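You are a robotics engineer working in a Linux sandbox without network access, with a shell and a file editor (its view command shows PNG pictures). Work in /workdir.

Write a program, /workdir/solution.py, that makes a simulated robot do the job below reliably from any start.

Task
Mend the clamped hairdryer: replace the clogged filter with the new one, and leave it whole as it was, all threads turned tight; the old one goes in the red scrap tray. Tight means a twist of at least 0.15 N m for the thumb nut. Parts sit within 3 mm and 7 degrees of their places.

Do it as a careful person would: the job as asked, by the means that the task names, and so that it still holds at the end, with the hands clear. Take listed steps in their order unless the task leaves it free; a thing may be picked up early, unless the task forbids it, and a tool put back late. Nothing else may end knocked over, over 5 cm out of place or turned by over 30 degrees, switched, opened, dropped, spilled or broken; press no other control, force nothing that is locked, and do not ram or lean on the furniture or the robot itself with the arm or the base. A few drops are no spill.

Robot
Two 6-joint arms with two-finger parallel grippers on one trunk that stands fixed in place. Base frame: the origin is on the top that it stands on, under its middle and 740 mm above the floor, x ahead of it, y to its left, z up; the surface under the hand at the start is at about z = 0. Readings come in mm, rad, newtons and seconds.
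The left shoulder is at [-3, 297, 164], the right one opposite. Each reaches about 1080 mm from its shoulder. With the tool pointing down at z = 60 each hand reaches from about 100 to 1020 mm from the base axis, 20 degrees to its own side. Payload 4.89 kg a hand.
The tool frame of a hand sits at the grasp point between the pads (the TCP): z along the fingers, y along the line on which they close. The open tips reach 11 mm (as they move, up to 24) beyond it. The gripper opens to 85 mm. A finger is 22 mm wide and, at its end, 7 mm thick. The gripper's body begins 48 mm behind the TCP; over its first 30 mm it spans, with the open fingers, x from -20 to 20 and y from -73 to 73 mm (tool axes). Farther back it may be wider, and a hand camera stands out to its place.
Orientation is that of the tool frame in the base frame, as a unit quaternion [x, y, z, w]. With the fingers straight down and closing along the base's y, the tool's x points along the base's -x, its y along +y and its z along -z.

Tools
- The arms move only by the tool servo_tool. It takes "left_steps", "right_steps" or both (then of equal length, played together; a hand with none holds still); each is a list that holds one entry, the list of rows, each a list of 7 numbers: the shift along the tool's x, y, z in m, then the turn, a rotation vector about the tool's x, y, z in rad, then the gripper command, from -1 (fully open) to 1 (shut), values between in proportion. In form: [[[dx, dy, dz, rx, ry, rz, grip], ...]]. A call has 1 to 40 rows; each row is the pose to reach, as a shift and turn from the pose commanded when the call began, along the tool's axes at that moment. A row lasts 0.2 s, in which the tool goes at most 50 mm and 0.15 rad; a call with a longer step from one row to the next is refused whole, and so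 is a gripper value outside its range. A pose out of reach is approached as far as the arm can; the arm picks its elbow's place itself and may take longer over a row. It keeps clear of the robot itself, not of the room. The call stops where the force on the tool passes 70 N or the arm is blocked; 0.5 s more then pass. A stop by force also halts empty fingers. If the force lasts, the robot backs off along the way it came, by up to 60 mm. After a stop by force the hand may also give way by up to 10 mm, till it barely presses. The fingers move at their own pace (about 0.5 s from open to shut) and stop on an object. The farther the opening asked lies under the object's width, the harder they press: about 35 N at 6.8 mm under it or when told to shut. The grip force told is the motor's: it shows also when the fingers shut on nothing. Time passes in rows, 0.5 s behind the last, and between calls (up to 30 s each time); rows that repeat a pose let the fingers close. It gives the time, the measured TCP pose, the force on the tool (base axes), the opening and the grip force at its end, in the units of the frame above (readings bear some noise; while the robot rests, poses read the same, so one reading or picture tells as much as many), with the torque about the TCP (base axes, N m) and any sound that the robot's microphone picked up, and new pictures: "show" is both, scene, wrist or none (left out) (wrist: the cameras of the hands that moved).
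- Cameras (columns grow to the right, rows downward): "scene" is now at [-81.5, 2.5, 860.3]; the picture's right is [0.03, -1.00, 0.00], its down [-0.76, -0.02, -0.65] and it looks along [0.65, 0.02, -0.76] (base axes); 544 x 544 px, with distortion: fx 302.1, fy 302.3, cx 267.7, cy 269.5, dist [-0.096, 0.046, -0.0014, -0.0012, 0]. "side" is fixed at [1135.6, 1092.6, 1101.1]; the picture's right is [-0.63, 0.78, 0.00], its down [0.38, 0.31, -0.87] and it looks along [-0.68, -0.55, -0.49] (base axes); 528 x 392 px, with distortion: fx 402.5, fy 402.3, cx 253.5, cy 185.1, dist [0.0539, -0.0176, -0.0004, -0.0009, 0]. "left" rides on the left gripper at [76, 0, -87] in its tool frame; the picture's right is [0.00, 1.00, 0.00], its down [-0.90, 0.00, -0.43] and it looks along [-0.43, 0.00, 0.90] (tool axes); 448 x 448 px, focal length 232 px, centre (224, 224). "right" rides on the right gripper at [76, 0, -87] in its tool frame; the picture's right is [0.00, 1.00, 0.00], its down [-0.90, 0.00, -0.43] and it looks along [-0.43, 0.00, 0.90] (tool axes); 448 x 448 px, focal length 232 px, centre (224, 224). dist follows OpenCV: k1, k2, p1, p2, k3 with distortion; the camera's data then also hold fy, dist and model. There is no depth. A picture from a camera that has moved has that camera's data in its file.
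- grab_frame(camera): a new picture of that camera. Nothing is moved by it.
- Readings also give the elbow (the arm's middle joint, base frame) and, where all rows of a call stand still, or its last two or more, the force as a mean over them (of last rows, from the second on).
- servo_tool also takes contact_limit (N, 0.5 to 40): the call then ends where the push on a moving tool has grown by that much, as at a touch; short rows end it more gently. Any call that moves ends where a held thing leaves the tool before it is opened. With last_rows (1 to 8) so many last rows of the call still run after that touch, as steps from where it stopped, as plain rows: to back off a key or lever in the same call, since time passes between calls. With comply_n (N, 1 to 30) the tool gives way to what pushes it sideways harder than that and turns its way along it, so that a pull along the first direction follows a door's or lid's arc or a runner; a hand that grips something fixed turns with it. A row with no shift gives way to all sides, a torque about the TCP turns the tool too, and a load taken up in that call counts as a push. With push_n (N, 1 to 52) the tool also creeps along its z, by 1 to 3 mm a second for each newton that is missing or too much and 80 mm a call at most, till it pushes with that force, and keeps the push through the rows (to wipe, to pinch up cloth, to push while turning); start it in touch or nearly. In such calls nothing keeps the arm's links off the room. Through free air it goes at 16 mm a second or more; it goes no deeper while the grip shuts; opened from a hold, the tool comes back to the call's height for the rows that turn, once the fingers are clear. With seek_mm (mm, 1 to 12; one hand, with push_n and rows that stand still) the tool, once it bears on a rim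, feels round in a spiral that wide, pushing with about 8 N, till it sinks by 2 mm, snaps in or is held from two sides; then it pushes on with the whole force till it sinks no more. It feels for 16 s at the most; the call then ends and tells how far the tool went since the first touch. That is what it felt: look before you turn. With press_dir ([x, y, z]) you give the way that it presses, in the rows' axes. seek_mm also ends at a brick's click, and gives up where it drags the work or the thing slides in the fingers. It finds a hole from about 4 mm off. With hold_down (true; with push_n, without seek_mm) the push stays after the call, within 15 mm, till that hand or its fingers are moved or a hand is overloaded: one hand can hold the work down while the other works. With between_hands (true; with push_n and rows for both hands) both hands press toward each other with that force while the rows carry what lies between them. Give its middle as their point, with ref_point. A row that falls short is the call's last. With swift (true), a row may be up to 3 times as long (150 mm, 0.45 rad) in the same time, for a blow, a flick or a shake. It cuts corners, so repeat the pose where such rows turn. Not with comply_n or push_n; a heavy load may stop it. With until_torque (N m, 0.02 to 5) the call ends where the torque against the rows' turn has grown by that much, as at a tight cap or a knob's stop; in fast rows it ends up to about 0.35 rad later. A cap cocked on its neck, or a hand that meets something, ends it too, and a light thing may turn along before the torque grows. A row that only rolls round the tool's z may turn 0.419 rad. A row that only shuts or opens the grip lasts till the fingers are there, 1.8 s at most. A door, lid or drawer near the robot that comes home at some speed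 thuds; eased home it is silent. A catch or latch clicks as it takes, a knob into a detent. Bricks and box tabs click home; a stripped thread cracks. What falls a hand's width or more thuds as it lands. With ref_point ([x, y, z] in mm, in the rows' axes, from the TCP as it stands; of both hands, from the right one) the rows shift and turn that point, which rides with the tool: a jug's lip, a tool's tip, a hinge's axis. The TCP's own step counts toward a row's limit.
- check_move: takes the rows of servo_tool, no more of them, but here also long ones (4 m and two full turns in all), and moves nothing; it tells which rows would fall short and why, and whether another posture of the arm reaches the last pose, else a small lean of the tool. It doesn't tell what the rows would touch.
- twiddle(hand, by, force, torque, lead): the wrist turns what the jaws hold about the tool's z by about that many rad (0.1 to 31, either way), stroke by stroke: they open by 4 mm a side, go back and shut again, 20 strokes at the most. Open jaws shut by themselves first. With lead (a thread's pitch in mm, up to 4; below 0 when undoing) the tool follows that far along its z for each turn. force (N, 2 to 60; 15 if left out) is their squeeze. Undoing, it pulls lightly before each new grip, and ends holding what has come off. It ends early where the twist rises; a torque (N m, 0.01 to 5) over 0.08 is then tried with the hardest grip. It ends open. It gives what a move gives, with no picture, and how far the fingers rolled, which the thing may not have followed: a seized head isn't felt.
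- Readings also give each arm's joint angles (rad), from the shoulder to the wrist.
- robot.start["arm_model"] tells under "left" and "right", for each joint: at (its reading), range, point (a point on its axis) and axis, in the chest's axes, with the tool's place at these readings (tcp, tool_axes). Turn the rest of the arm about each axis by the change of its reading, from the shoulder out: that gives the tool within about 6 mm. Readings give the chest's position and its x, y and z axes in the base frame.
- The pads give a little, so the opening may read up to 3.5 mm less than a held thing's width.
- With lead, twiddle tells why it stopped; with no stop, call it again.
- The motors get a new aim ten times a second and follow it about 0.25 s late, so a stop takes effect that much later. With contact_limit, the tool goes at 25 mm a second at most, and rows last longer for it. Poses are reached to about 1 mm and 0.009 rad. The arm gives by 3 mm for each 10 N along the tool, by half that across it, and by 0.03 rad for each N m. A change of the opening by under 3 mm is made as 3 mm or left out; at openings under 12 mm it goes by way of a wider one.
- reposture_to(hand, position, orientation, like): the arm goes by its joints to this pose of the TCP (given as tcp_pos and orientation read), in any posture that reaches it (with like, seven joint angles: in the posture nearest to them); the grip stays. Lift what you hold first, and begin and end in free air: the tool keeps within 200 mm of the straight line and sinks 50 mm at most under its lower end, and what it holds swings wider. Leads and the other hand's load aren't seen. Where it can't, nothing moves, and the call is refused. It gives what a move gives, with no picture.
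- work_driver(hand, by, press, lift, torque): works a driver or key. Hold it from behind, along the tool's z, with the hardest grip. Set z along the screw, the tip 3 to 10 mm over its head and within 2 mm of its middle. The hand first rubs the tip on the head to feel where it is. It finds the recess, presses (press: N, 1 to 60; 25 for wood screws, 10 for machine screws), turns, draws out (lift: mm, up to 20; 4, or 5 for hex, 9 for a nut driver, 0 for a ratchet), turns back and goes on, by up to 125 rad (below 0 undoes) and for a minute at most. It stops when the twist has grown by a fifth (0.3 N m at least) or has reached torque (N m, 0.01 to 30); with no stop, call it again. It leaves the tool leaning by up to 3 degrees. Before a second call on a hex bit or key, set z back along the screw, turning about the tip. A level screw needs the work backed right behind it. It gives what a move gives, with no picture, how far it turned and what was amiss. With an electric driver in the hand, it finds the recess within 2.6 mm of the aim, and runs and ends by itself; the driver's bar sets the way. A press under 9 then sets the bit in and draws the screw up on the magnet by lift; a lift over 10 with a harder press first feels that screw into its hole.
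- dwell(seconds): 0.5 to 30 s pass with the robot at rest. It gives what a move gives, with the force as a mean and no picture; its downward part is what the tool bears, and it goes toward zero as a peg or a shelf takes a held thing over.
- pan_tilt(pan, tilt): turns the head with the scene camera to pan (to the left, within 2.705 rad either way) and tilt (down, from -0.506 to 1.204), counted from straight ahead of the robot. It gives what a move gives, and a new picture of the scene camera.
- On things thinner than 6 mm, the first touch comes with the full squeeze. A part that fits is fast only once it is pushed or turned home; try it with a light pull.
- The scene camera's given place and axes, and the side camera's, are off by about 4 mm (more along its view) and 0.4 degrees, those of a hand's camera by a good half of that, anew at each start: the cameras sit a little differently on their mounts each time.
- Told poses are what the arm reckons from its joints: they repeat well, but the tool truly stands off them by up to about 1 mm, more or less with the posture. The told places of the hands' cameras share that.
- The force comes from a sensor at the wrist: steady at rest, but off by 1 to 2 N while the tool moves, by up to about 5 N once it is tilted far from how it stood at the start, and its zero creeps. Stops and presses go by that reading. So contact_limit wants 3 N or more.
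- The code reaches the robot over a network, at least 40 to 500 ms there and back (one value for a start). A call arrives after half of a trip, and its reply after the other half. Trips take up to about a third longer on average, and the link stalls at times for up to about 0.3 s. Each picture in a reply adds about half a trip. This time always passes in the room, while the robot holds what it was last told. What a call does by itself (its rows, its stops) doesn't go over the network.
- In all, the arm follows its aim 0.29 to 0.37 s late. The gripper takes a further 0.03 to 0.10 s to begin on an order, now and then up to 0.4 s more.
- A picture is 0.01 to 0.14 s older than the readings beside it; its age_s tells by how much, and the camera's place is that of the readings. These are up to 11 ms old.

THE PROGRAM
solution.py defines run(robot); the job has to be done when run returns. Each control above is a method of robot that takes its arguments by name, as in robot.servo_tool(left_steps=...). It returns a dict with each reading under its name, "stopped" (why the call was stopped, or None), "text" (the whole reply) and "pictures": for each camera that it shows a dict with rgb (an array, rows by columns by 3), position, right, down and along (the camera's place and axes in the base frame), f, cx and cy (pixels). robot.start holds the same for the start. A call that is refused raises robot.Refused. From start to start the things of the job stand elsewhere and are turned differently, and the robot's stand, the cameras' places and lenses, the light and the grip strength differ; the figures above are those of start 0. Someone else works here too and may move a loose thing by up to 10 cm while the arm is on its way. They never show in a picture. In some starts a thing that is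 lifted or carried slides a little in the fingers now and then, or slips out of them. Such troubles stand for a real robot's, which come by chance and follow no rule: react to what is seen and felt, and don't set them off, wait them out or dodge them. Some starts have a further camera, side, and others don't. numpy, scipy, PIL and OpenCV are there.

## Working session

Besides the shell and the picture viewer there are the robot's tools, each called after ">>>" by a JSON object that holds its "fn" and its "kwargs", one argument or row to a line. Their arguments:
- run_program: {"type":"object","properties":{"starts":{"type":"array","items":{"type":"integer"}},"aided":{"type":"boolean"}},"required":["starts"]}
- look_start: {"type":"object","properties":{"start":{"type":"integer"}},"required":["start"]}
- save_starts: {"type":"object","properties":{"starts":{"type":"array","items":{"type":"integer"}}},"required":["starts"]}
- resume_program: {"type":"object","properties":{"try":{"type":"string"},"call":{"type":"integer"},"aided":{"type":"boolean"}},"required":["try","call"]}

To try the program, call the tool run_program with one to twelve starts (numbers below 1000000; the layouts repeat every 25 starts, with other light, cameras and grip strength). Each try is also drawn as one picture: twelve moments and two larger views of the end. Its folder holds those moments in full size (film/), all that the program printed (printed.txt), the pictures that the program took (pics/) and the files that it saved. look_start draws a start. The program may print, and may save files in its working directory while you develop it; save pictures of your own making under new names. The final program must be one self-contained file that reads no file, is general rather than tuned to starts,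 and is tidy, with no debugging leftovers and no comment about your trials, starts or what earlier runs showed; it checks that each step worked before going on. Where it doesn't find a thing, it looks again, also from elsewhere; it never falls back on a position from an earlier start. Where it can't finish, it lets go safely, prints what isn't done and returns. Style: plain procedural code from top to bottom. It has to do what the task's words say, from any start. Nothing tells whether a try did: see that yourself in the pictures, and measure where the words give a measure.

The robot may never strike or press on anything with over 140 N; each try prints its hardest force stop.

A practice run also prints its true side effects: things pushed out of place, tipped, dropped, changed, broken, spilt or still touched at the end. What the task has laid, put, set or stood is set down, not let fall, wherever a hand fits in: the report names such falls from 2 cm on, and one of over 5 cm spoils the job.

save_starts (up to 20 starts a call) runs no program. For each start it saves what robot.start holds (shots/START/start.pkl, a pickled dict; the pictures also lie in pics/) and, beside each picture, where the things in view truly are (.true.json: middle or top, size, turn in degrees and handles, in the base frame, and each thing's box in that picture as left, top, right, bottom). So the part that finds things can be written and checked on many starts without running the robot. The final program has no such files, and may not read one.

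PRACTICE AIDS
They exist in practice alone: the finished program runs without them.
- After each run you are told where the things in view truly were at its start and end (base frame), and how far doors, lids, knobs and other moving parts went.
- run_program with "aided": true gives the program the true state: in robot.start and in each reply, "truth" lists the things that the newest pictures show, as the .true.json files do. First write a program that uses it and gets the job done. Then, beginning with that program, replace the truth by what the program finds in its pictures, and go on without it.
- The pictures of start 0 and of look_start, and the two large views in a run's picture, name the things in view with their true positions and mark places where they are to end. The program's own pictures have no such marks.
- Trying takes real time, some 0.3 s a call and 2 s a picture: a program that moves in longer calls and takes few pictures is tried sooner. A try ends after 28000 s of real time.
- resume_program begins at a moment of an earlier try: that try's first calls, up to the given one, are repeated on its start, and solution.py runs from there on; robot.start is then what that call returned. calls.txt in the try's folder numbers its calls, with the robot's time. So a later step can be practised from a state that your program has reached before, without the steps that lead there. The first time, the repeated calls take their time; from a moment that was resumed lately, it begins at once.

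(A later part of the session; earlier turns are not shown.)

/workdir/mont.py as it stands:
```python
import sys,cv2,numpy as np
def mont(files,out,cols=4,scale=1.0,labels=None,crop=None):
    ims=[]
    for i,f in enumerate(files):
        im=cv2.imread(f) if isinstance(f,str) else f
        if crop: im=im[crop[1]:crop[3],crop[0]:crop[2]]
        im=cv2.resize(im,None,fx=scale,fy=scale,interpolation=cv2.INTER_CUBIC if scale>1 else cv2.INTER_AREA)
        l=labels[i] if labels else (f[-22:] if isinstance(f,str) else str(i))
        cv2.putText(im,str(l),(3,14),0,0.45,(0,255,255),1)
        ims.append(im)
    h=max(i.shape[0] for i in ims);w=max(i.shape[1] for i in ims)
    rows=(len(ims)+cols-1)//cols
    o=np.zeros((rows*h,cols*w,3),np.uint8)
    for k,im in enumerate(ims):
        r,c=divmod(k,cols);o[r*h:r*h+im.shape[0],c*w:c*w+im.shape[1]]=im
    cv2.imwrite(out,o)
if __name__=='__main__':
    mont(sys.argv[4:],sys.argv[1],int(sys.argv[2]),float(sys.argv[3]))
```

View /workdir/v/a.png

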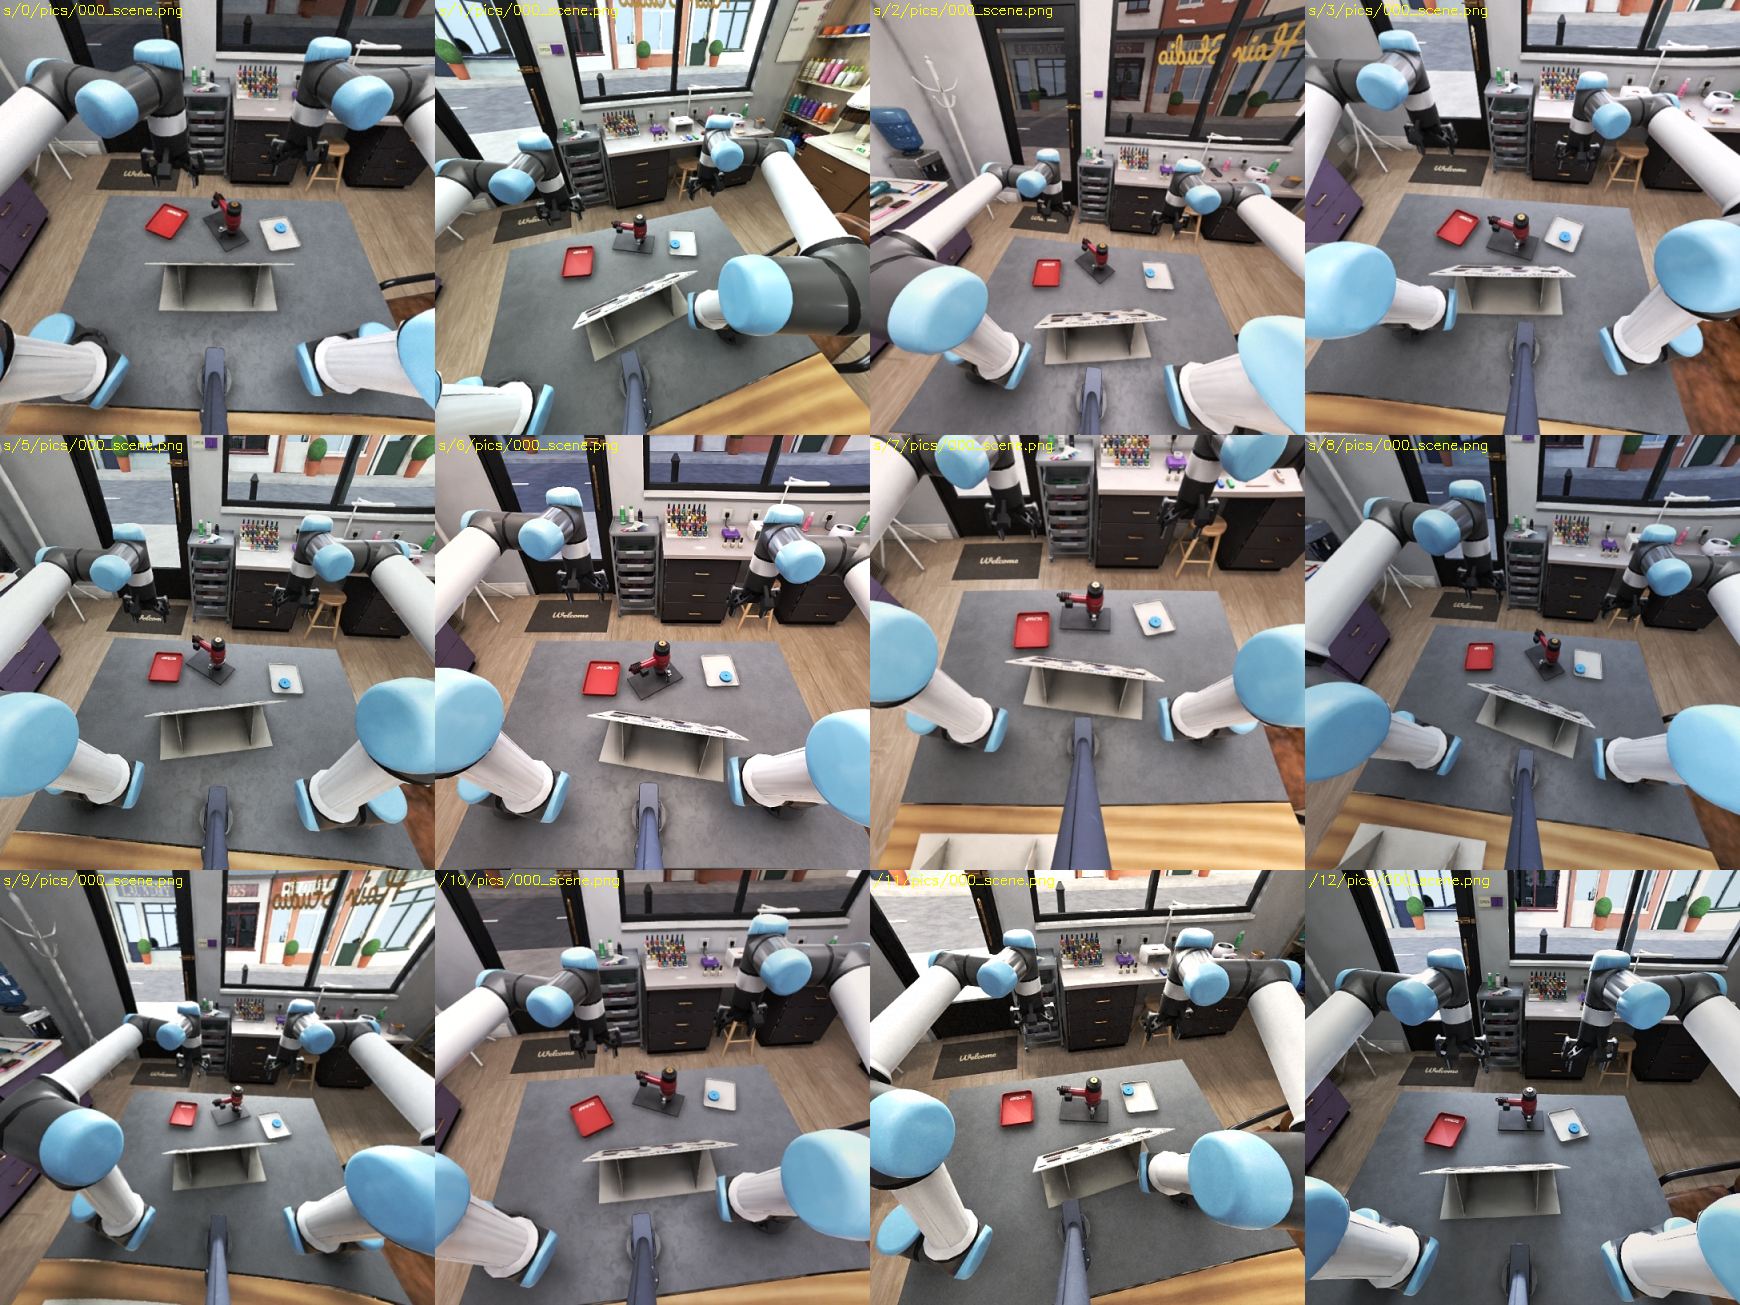

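View /workdir/v/b.png

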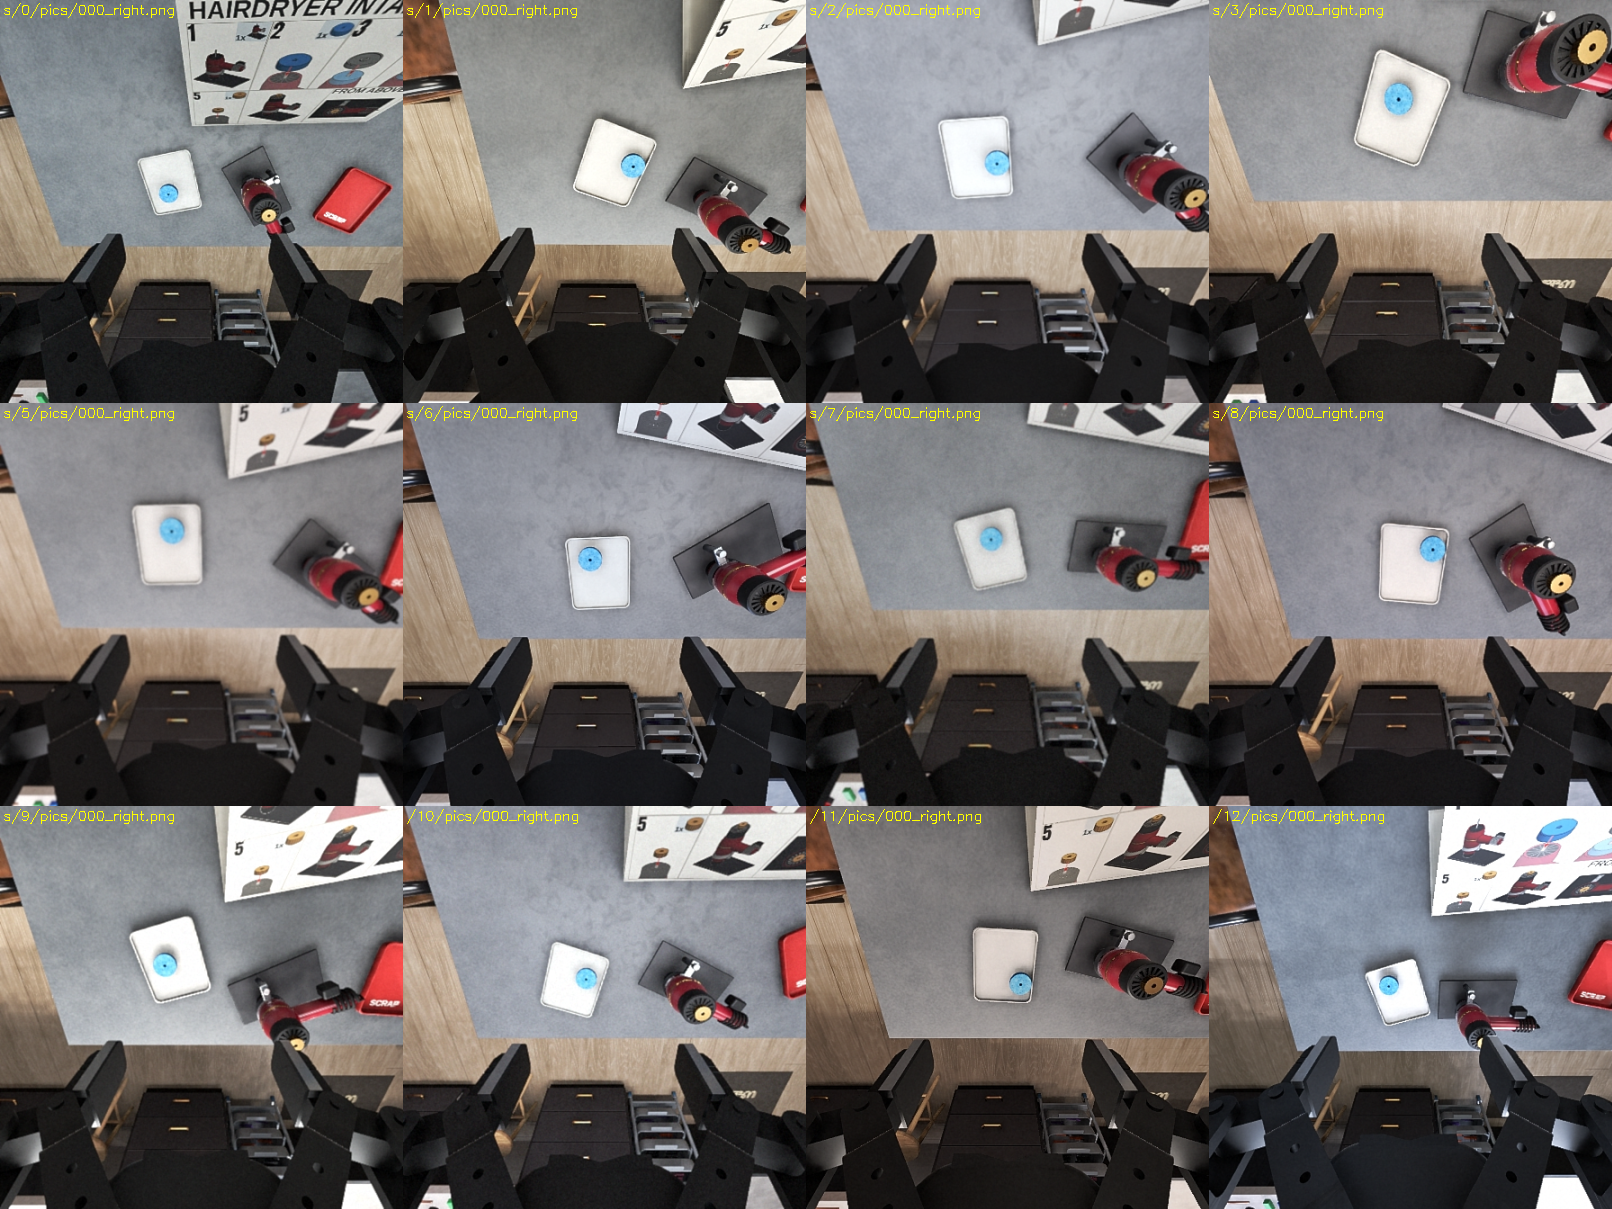

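View /workdir/v/c.png

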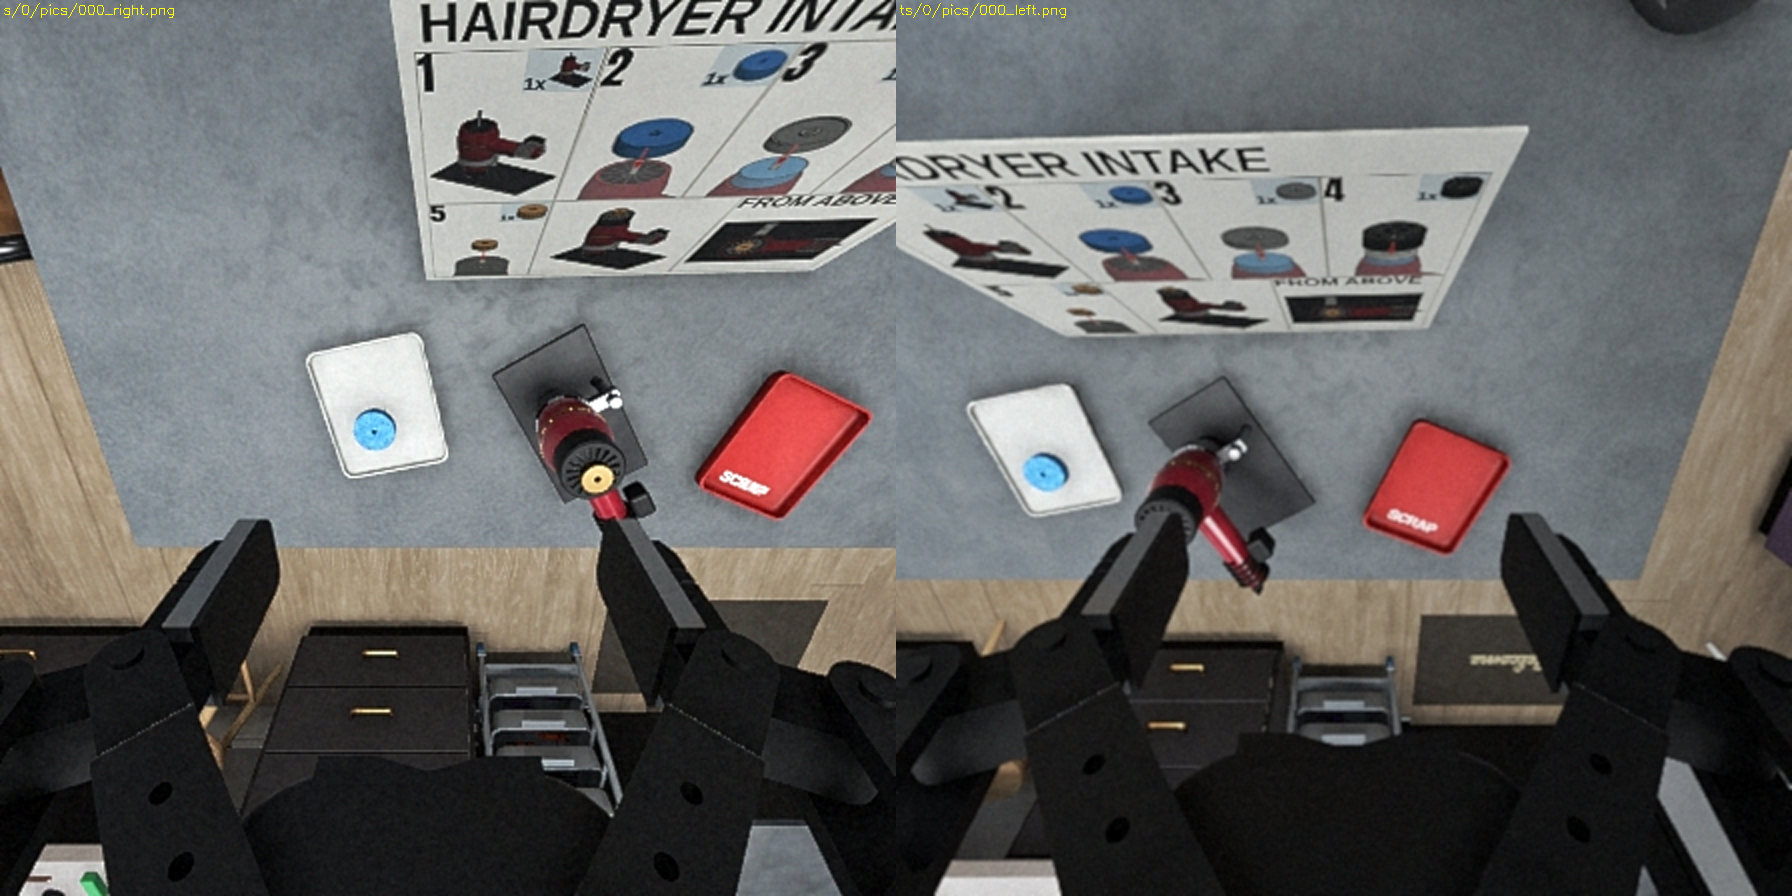

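```bash
cd /workdir; cat > lib0.py <<'E'
import numpy as np, cv2, pickle
from scipy.spatial.transform import Rotation as Rot
np.set_printoptions(precision=2,suppress=True,linewidth=160)
class S: pass
def down(yaw=0.0):
    return Rot.from_rotvec([0,0,yaw])*Rot.from_quat([0,1,0,0])
def init(robot):
    S.robot=robot; S.r=robot.start; S.g={'left':-1.0,'right':-1.0}; S.log=[]
def pose(h): return np.array(S.r[h+'_tcp_pos'],float), Rot.from_quat(S.r[h+'_orientation'])
def brief(h,tag=''):
    r=S.r; p,R=pose(h)
    print(tag,'t=%.1f'%r['time'],p,'rv',np.degrees((R*down().inv()).as_rotvec()),'F',r[h+'_wrist_force'],'T',r[h+'_torque'],'w',r[h+'_width'],'gf',r[h+'_grip_force'],'stop',r['stopped'])
def move(h,p=None,R=None,g=None,step=40,rstep=0.13,hold=0,**kw):
    p0,R0=pose(h)
    p=p0 if p is None else np.array(p,float); R=R0 if R is None else R
    if g is not None: S.g[h]=g
    d=R0.inv().apply(p-p0); rv=(R0.inv()*R).as_rotvec()
    n=int(max(1,np.ceil(np.linalg.norm(d)/step),np.ceil(np.linalg.norm(rv)/rstep)))
    if n+hold>40:
        f=(38-hold)/n
        move(h,p0+(p-p0)*f,R0*Rot.from_rotvec(rv*f),None,step,rstep,0,**kw)
        return move(h,p,R,None,step,rstep,hold,**kw)
    rows=[[*(d*min(k,n)/n/1000),*(rv*min(k,n)/n),S.g[h]] for k in range(1,n+1+hold)]
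    S.r=S.robot.servo_tool(**{h+'_steps':[[[float(x) for x in r] for r in rows]]},**kw)
    return S.r
def gcmd(w): return float(np.clip(1-2*w/85,-1,1))
def grip(h,w,hold=0):
    S.g[h]=gcmd(w)
    S.r=S.robot.servo_tool(**{h+'_steps':[[[0,0,0,0,0,0,S.g[h]]]*(1+hold)]})
    return S.r
def snap(cam,tag=''):
    r=S.robot.grab_frame(camera=cam)
    pic=r['pictures'][cam]
    S.log.append(dict(tag=tag,cam=cam,pic=pic,state={k:v for k,v in S.r.items() if k not in('pictures',)},truth=r.get('truth')))
    cv2.imwrite('s_%02d_%s.png'%(len(S.log)-1,tag),pic['rgb'][...,::-1])
    return r
def dump(): pickle.dump(S.log,open('log.pkl','wb'))
def truth(r,name):
    t=r['truth']
    if isinstance(t,dict): t=t['things']
    for x in t:
        if x['name']==name: return x
E
cat > m1.py <<'E'
def run(robot):
    init(robot)
    print(robot.start['truth'])
    nut=np.array(truth(robot.start,'thumb nut')['centre'])
    fil=np.array(truth(robot.start,'new filter')['centre'])
    h='right'
    move('left',[420,400,400],down(0))
    move(h,[600,-5,420],down(0)); brief(h)
    move(h,[640,-5,330],Rot.from_rotvec([0,0.9,0])*down(0)); brief(h)
    r=snap(h,'leaf'); print(r.keys(), r['text'])
    move(h,[600,-5,400],down(0)); brief(h)
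    for yaw in (0,0.8,1.6,-0.8,-1.6):
        move(h,nut+[0,0,60],down(yaw)); brief(h); print(S.r['right_joint angles'])
        move(h,nut+[0,0,60],down(yaw)); brief(h)
        snap(h,'nut')
    move(h,nut+[0,0,60],down(0))
    move(h,nut+[0,0,20],down(0)); brief(h)
    snap(h,'nutclose')
    move(h,nut+[0,0,80],down(0)); brief(h)
    move(h,fil+[0,0,260],down(0)); brief(h)
    move(h,fil+[0,0,50],down(0)); brief(h)
    snap(h,'fil')
    move(h,fil+[0,0,260],down(0)); brief(h)
    dump()
E
cat lib0.py m1.py > solution.py
```

```text
(no output)
```

>>> {"fn": "run_program", "kwargs": {
  "starts": [0],
  "aided": true
}}

```text
start 0: the program ran to its end; ended at 41 s after 28 calls; force stops 0; side effects: none; picture: runs/003_start0/film.png
truly, at the start (base frame, mm): clamped hairdryer middle [579.0, -32.0, 95.0], turned 31.0 degrees; new filter middle [588.0, -280.0, 12.0], turned -76.0 degrees; lint screen middle [555.0, -61.0, 172.0], turned 31.0 degrees; intake cover middle [555.0, -61.0, 167.0], turned 31.0 degrees; thumb nut middle [555.0, -61.0, 189.0], turned 31.0 degrees; red scrap tray top [614.0, 231.0, 5.0], turned 67.0 degrees; dryer leaflet middle [311.0, -5.0, 133.0], turned 91.0 degrees
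truly, at the end (base frame, mm): clamped hairdryer middle [579.0, -32.0, 95.0], turned 31.0 degrees; new filter middle [588.0, -280.0, 12.0], turned -76.0 degrees; intake cover middle [555.0, -61.0, 167.0], turned 31.0 degrees; thumb nut middle [555.0, -61.0, 189.0], turned 31.0 degrees; red scrap tray top [614.0, 231.0, 5.0], turned 67.0 degrees; spares tray middle [563.0, -272.0, 6.0], turned 102.0 degrees; dryer leaflet middle [311.0, -5.0, 133.0], turned 91.0 degrees
dryer leaflet', 'centre': [311.0, -5.0, 133.0], 'size': [420.0, 193.0, 265.0], 'yaw': 91.0, 'tilt': 0, 'foot_top_z': [0.0, 265.0]}]
 t=4.7 [600.2  -4.9 419.3] rv [-0.11  0.11  0.11] F [0.4, -0.2, 0.4] T [0.02, 0.04, 0.0] w 85.1 gf 0.1 stop None
 t=6.5 [616.8  -5.7 380.5] rv [ 0.23 22.26  0.  ] F [-1.5, 1.2, 1.6] T [-0.16, -0.26, 0.07] w 85.1 gf 0.0 stop None
dict_keys(['stopped', 'text', 'taken', 'truth', 'pictures']) taken
 t=8.3 [600.   -5.2 399.4] rv [0.11 0.34 0.  ] F [1.0, -0.3, -0.2] T [0.05, 0.15, -0.02] w 85.1 gf 0.2 stop None
 t=10.1 [555.8 -61.4 249.7] rv [0. 0. 0.] F [1.0, 0.1, 0.5] T [-0.01, 0.15, 0.01] w 85.1 gf 0.2 stop None
[0.405, 0.271, 0.0, 1.51, 1.78, 1.571, 0.407]
 t=11.2 [555.4 -61.5 248.6] rv [0.   0.11 0.  ] F [0.6, 0.0, 0.3] T [0.0, 0.09, 0.01] w 85.1 gf 0.1 stop None
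 t=13.8 [554.6 -60.6 249.5] rv [-0.24 -0.24 45.69] F [0.4, -0.4, 0.0] T [0.06, 0.07, -0.01] w 85.1 gf 0.2 stop None
[0.41, 0.269, 0.0, 1.515, 1.787, 1.574, -0.387]
 t=14.9 [554.8 -60.4 248.2] rv [-0.12  0.24 46.01] F [0.6, -0.1, 0.0] T [0.01, 0.08, 0.0] w 85.1 gf 0.0 stop None
 t=17.4 [554.7 -61.2 249.4] rv [-0.13 -0.   91.46] F [0.6, 0.0, -0.5] T [0.0, 0.09, 0.0] w 85.1 gf 0.1 stop None
[0.407, 0.269, 0.0, 1.515, 1.784, 1.573, -1.19]
 t=18.4 [555.4 -61.6 249.3] rv [ 0.13 -0.38 91.78] F [0.0, 0.0, -0.5] T [-0.01, 0.01, -0.01] w 85.1 gf 0.0 stop None
 t=23.4 [555.4 -60.6 248.9] rv [ -0.35  -0.24 -45.9 ] F [0.1, 0.1, 0.3] T [-0.02, 0.02, 0.0] w 85.1 gf 0.1 stop None
[0.41, 0.272, 0.0, 1.51, 1.782, 1.578, 1.21]
 t=24.4 [554.3 -60.5 249. ] rv [  0.24   0.   -45.9 ] F [0.2, -0.1, 0.7] T [0.0, 0.04, -0.01] w 85.1 gf 0.1 stop None
 t=26.9 [555.2 -61.7 248.9] rv [  0.13   0.26 -91.46] F [0.0, -0.3, 0.1] T [0.03, 0.01, -0.01] w 85.1 gf 0.2 stop None
[0.403, 0.269, 0.0, 1.513, 1.782, 1.567, 2.0]
 t=28.0 [554.8 -60.6 248.7] rv [ -0.26   0.   -91.78] F [0.3, -0.1, 0.5] T [0.0, 0.05, 0.0] w 85.1 gf 0.0 stop None
 t=32.8 [555.2 -61.6 209.9] rv [ 0.    0.34 -0.46] F [0.0, 0.0, 0.4] T [-0.01, 0.0, 0.01] w 85.1 gf 0.0 stop None
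 t=34.4 [555.1 -61.  268.7] rv [ 0.   -0.23  0.11] F [0.1, 0.0, -0.1] T [0.0, 0.02, -0.02] w 85.1 gf 0.0 stop None
 t=36.4 [ 587.6 -279.9  271.8] rv [ 0.23 -0.11  0.11] F [0.2, 0.0, 0.6] T [-0.02, 0.05, 0.0] w 85.1 gf 0.0 stop None
 t=38.5 [ 587.7 -280.5   62. ] rv [0.   0.11 0.11] F [0.5, -0.2, 0.5] T [0.02, 0.07, 0.02] w 85.1 gf 0.1 stop None
 t=40.8 [ 588.  -279.6  272.3] rv [0.   0.   0.11] F [-0.1, -0.6, -0.1] T [0.09, -0.01, -0.02] w 85.1 gf 0.1 stop None
```

```bash
cd /workdir; ls runs/003_start0 runs/003_start0/pics; head -c 1500 runs/003_start0/printed.txt; head -8 runs/003_start0/calls.txt; python3 mont.py v/a.png 2 2 runs/003_start0/s_00*.png runs/003_start0/s_01*.png runs/003_start0/s_06*.png runs/003_start0/s_07*.png
```

```text
runs/003_start0:
calls.txt
film
film.png
log.pkl
pics
printed.txt
s_00_leaf.png
s_01_nut.png
s_02_nut.png
s_03_nut.png
s_04_nut.png
s_05_nut.png
s_06_nutclose.png
s_07_fil.png
solution.py

runs/003_start0/pics:
000_left.json
000_left.png
000_right.json
000_right.png
000_scene.json
000_scene.png
000_side.json
000_side.png
005_right.json
005_right.png
009_right.json
009_right.png
013_right.json
013_right.png
016_right.json
016_right.png
020_right.json
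020_right.png
023_right.json
023_right.png
027_right.json
027_right.png
032_right.json
032_right.png
[{'name': 'clamped hairdryer', 'centre': [579.0, -32.0, 95.0], 'size': [210.0, 120.0, 190.0], 'yaw': 31.0, 'tilt': 0, 'foot_top_z': [0.0, 190.0]}, {'name': 'new filter', 'centre': [588.0, -280.0, 12.0], 'size': [52.0, 52.0, 15.0], 'yaw': -76.0, 'tilt': 0, 'foot_top_z': [5.0, 20.0]}, {'name': 'lint screen', 'centre': [555.0, -61.0, 172.0], 'size': [52.0, 52.0, 10.0], 'yaw': 31.0, 'tilt': 0, 'foot_top_z': [167.0, 177.0]}, {'name': 'intake cover', 'centre': [555.0, -61.0, 167.0], 'size': [60.0, 60.0, 30.0], 'yaw': 31.0, 'tilt': 0, 'foot_top_z': [152.0, 182.0]}, {'name': 'thumb nut', 'centre': [555.0, -61.0, 189.0], 'size': [27.0, 27.0, 14.0], 'yaw': 31.0, 'tilt': 0, 'foot_top_z': [182.0, 196.0]}, {'name': 'red scrap tray', 'top': [614.0, 231.0, 5.0], 'size': [128.0, 158.0], 'yaw': 67.0}, {'name': 'dryer leaflet', 'centre': [311.0, -5.0, 133.0], 'size': [420.0, 193.0, 265.0], 'yaw': 91.0, 'tilt': 0, 'foot_top_z': [0.0, 265.0]}]
 t=4.7 [600.2  -4.9 419.3] rv [-0.11  0.11  0.11] F [0.4, -0.2, 0.4] T [0.02, 0.04, 0.0] w 85.1 gf 0.1 stop None
 t=6.5 [616.8  -5.7 380.5] rv [ 0.23 22.26  0.  ] F [-1.5, 1.2, 1.6] T [-0.16, -0.26, 0.07] w 85.1 gf 0.0 stop None
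dict_keys(['stopped', 'text', 'taken', 'truth', 'pictures']) taken
 t=8.3 [600.   -5.2 399.4] rv [0.11 0.34 0.  ] F [1.0, -0.3, -0.2] T [0.05, 0.15, -0.02] w 85.1 gf 0.2 stop None
 t=10.1 [555.8 -61.4 249.7] rv [0. 0. 0.] F [1.0, 0.1, 0.5] T [-0.01, 0.15, 0.01] w 85.1 gf 0.2 stop None
[0.405, 0.271, 0.0, 1.51, 1.78, 1.571, 0.407]
 1 2.4 s servo_tool
2 4.7 s servo_tool
3 6.5 s servo_tool
4 6.7 s grab_frame
5 8.3 s servo_tool
6 10.1 s servo_tool
7 11.2 s servo_tool
8 11.4 s grab_frame
```

View /workdir/v/a.png

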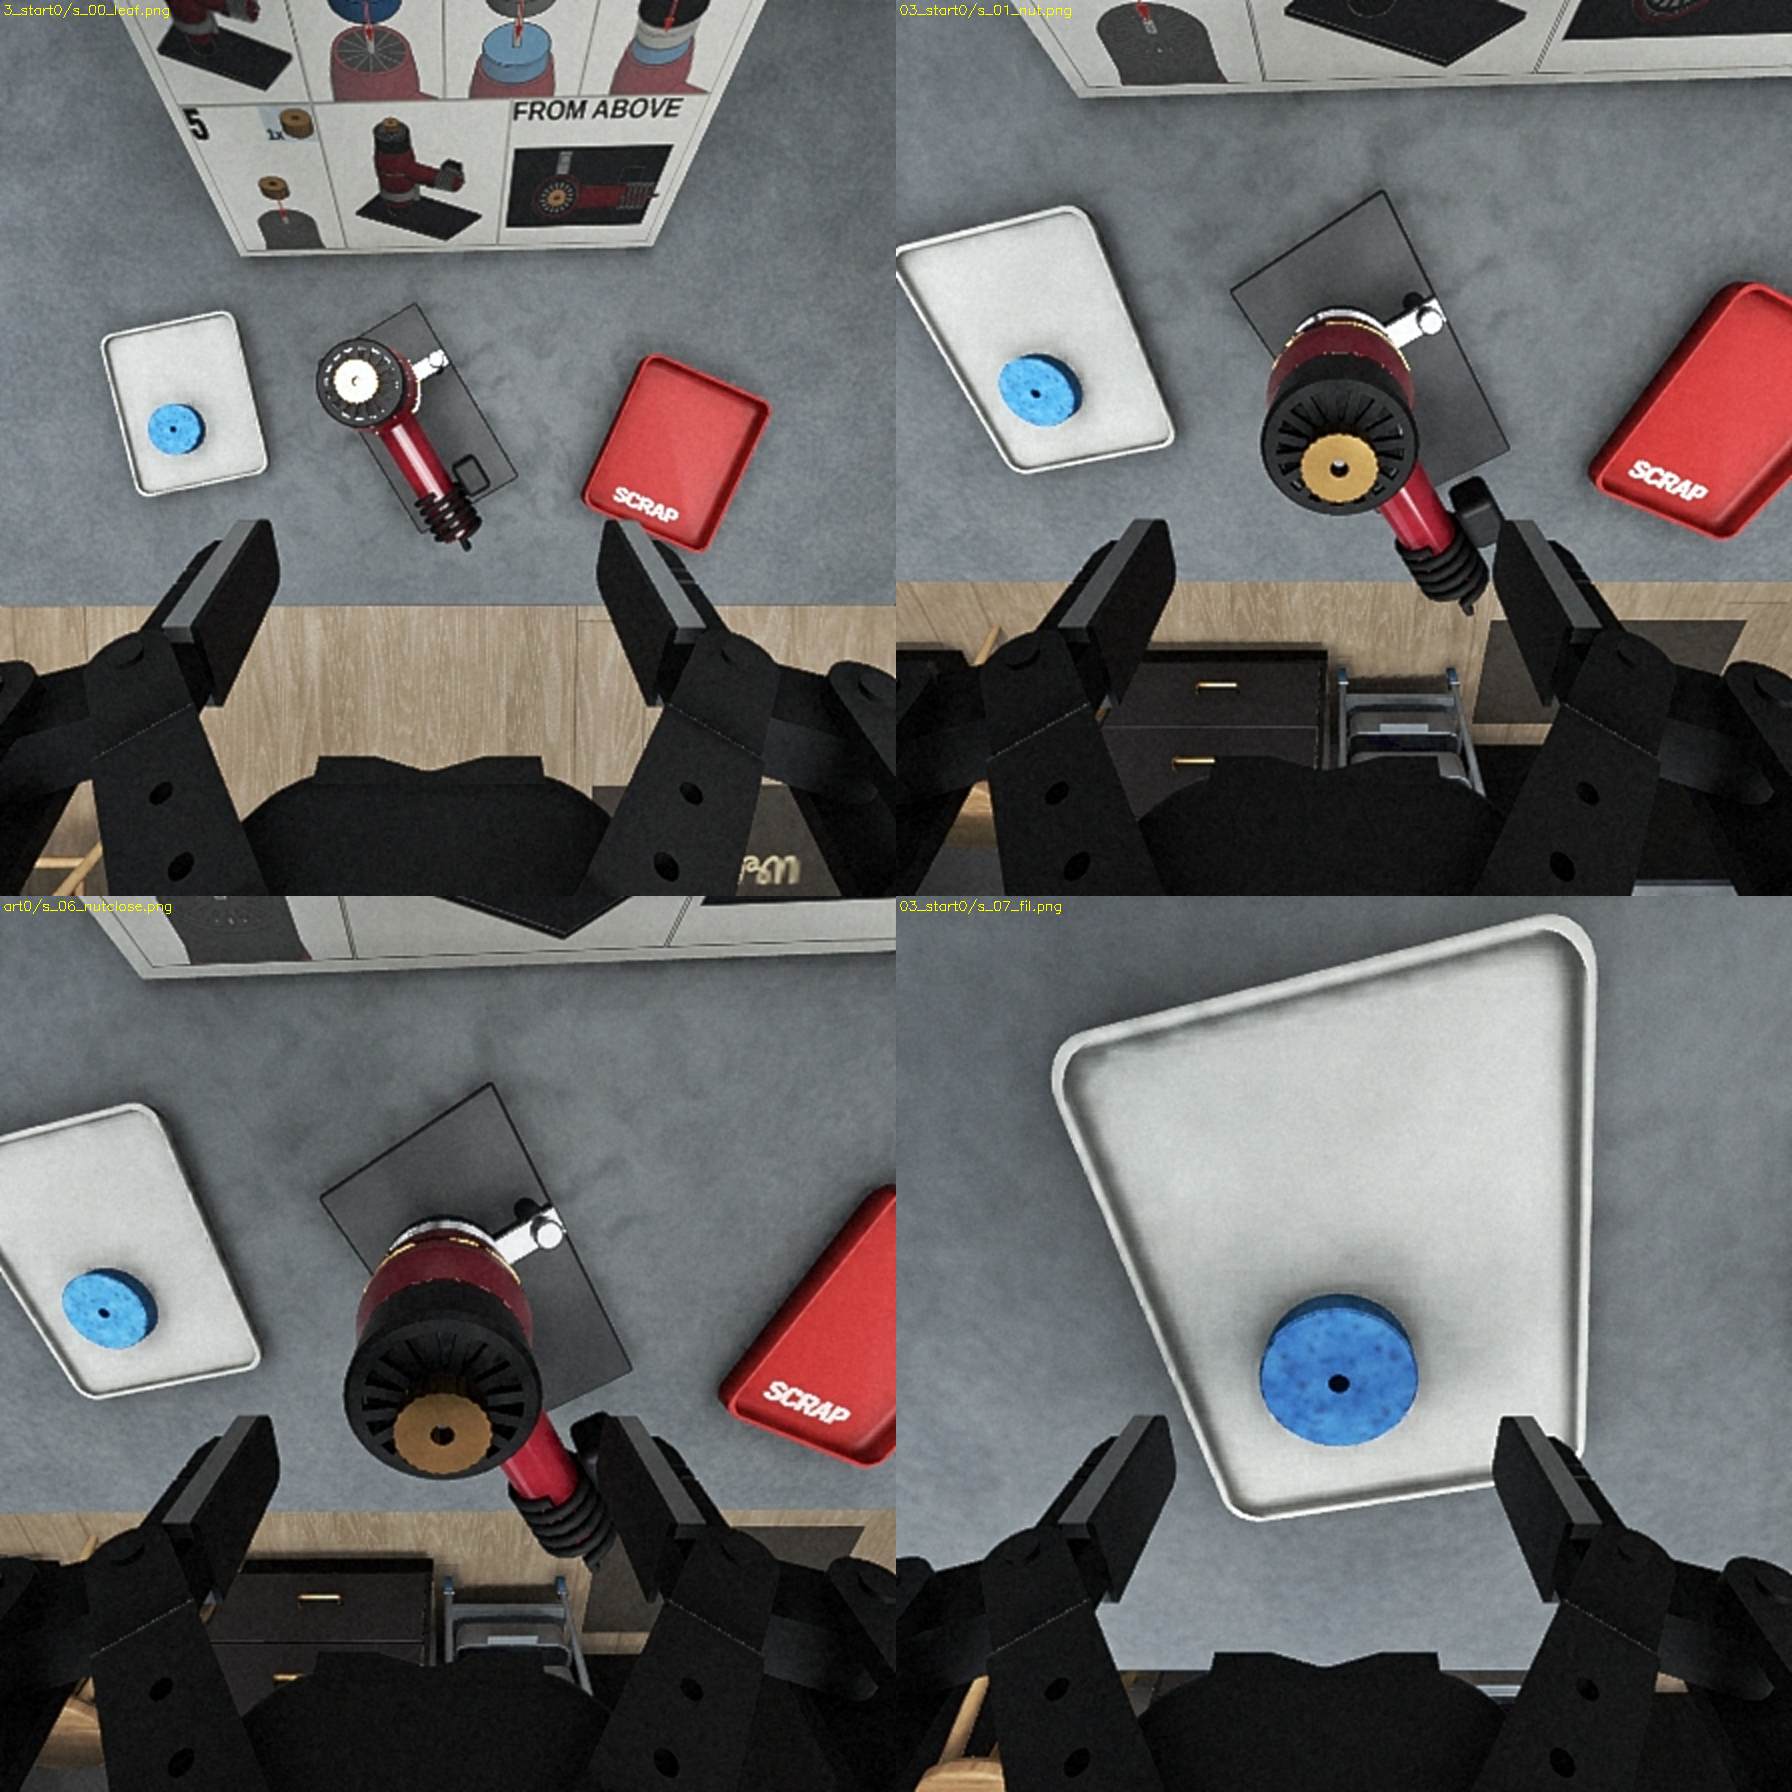

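```bash
cd /workdir; cat > m1.py <<'E'
def run(robot):
    init(robot)
    nut=np.array(truth(robot.start,'thumb nut')['centre'])
    h='right'
    move('left',[420,400,400],down(0))
    move(h,[560,-440,420],down(0)); brief(h)
    move(h,[560,-440,40],down(0)); brief(h)
    for i in range(3):
        S.r=robot.servo_tool(right_steps=[[[0,0,0,0,0,0,-1]]]); brief(h,'zero')
    for i in range(4):
        S.r=robot.servo_tool(right_steps=[[[0.0003,0,0,0,0,0,-1]]]); brief(h,'dx.3')
    for i in range(4):
        S.r=robot.servo_tool(right_steps=[[[0,0.001,0,0,0,0,-1]]*3]); brief(h,'dy1')
    for w in (85,70,60,52,40,27,10):
        move(h,[560,-440,30],down(0),gcmd(w),hold=3); brief(h,'w')
        move(h,[560,-440,5],down(0),step=1,contact_limit=4); brief(h,'touch')
        S.r=robot.dwell(seconds=0.5); brief(h,'dwell')
    print(S.r['text'])
    move(h,[560,-440,300],down(0),gcmd(45)); brief(h)
    move(h,nut+[0,0,80],down(0)); brief(h)
    move(h,[*nut[:2],208],down(0),step=15); brief(h)
    snap(h,'pre')
    S.r=robot.twiddle(hand=h,by=-6.28,force=30,lead=-1.0,torque=0.6); brief(h,'tw'); print(S.r['text'])
    r=snap(h,'tw'); print(truth(r,'thumb nut'))
    dump()
E
cat lib0.py m1.py > solution.py
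```

```text
(no output)
```

>>> {"fn": "run_program", "kwargs": {
  "starts": [0],
  "aided": true
}}

```text
start 0: the program ran to its end; ended at 111 s after 41 calls; force stops 0; side effects: none; picture: runs/004_start0/film.png
truly, at the start (base frame, mm): clamped hairdryer middle [579.0, -32.0, 95.0], turned 31.0 degrees; new filter middle [588.0, -280.0, 12.0], turned -76.0 degrees; lint screen middle [555.0, -61.0, 172.0], turned 31.0 degrees; intake cover middle [555.0, -61.0, 167.0], turned 31.0 degrees; thumb nut middle [555.0, -61.0, 189.0], turned 31.0 degrees; red scrap tray top [614.0, 231.0, 5.0], turned 67.0 degrees; dryer leaflet middle [311.0, -5.0, 133.0], turned 91.0 degrees
truly, at the end (base frame, mm): clamped hairdryer middle [579.0, -32.0, 95.0], turned 31.0 degrees; new filter middle [588.0, -280.0, 12.0], turned -76.0 degrees; lint screen middle [555.0, -61.0, 172.0], turned 31.0 degrees; intake cover middle [555.0, -61.0, 167.0], turned 31.0 degrees; thumb nut middle [555.0, -61.0, 190.0], turned 31.0 degrees; red scrap tray top [614.0, 231.0, 5.0], turned 67.0 degrees; dryer leaflet middle [311.0, -5.0, 133.0], turned 91.0 degrees; spares tray middle [563.0, -272.0, 6.0], turned 102.0 degrees; red scrap tray middle [614.0, 231.0, 11.0], turned 67.0 degrees
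8 (right hand): the force on the tool changed by as much as was asked; the commanded pose now lies on the row's line, as far along as the tool got
dwell t=64.5 [ 560.  -440.    24.2] rv [ 0.11  0.   -0.11] F [0.3, 0.4, 0.3] T [-0.06, 0.04, 0.01] w 9.9 gf 0.0 stop None
time: 64.5
left_tcp_pos: [420.3, 399.9, 400.2]
left_orientation: [-0.001, 1.0, 0.0, 0.0]
left_wrist_force: [-0.3, -0.3, 0.3]
left_mean force: [-0.46, -0.46, 0.37]
left_torque: [0.03, -0.04, 0.0]
left_width: 85.1
left_grip_force: 0.1
left_joint angles: [-0.325, -0.358, 0.0, 1.723, 1.365, 1.571, -0.323]
left_elbow: [-78.9, 365.9, 562.2]
right_tcp_pos: [560.0, -440.0, 24.2]
right_orientation: [0.001, 1.0, 0.001, 0.0]
right_wrist_force: [0.3, 0.4, 0.3]
right_mean force: [0.24, 0.19, 0.53]
right_torque: [-0.06, 0.04, 0.01]
right_width: 9.9
right_grip_force: 0.0
right_joint angles: [-0.312, 0.316, 0.0, 2.135, 2.449, 1.569, -0.311]
right_elbow: [188.1, -453.9, 568.0]
chest position: [0.1, 0.1, 164.1]
chest axes: [[1.0, 0.0, 0.0], [0.0, 1.0, 0.0], [0.0, 0.0, 1.0]]
head pan, tilt: [0.033, 0.859]
 t=66.8 [ 560.6 -438.4  299.7] rv [-0.23  0.   -0.11] F [0.5, -0.3, -0.5] T [0.04, 0.08, -0.01] w 45.3 gf 0.1 stop None
 t=69.8 [554.  -60.8 269.3] rv [-0.34  0.11 -0.11] F [-0.3, 0.1, 0.7] T [0.0, -0.05, 0.0] w 45.3 gf 0.0 stop None
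 t=71.6 [554.7 -60.9 207.2] rv [0.34 0.11 0.34] F [-0.3, 0.2, 0.6] T [-0.03, -0.04, 0.02] w 45.3 gf 0.0 stop None
tw t=110.4 [554.5 -60.8 208.2] rv [ 0.69  0.34 -0.11] F [0.0, 0.0, 0.3] T [0.0, 0.0, 0.0] w 39.6 gf 0.0 stop None
time: 110.4
left_tcp_pos: [420.3, 399.9, 400.2]
left_orientation: [-0.001, 1.0, 0.0, 0.0]
left_wrist_force: [-0.4, -0.2, 0.6]
left_mean force: [-0.46, -0.37, 0.49]
left_torque: [0.04, -0.07, -0.01]
left_width: 85.1
left_grip_force: 0.0
left_joint angles: [-0.325, -0.358, 0.0, 1.723, 1.365, 1.571, -0.323]
left_elbow: [-78.9, 365.9, 562.2]
right_tcp_pos: [554.5, -60.8, 208.2]
right_orientation: [0.001, 1.0, 0.006, -0.003]
right_wrist_force: [0.0, 0.0, 0.3]
right_mean force: [-0.11, -0.01, 0.37]
right_torque: [0.0, 0.0, 0.0]
right_width: 39.6
right_grip_force: 0.0
right_joint angles: [0.401, 0.293, 0.0, 1.59, 1.881, 1.557, 0.403]
right_elbow: [170.8, -365.1, 571.3]
chest position: [0.1, 0.1, 164.1]
chest axes: [[1.0, 0.0, 0.0], [0.0, 1.0, 0.0], [0.0, 0.0, 1.0]]
head pan, tilt: [0.033, 0.859]
fingers rolled: -6.283
strokes: 4
{'name': 'thumb nut', 'centre': [555.0, -61.0, 190.0], 'size': [27.0, 27.0, 14.0], 'yaw': 31.0, 'tilt': 0, 'foot_top_z': [183.0, 197.0]}
```

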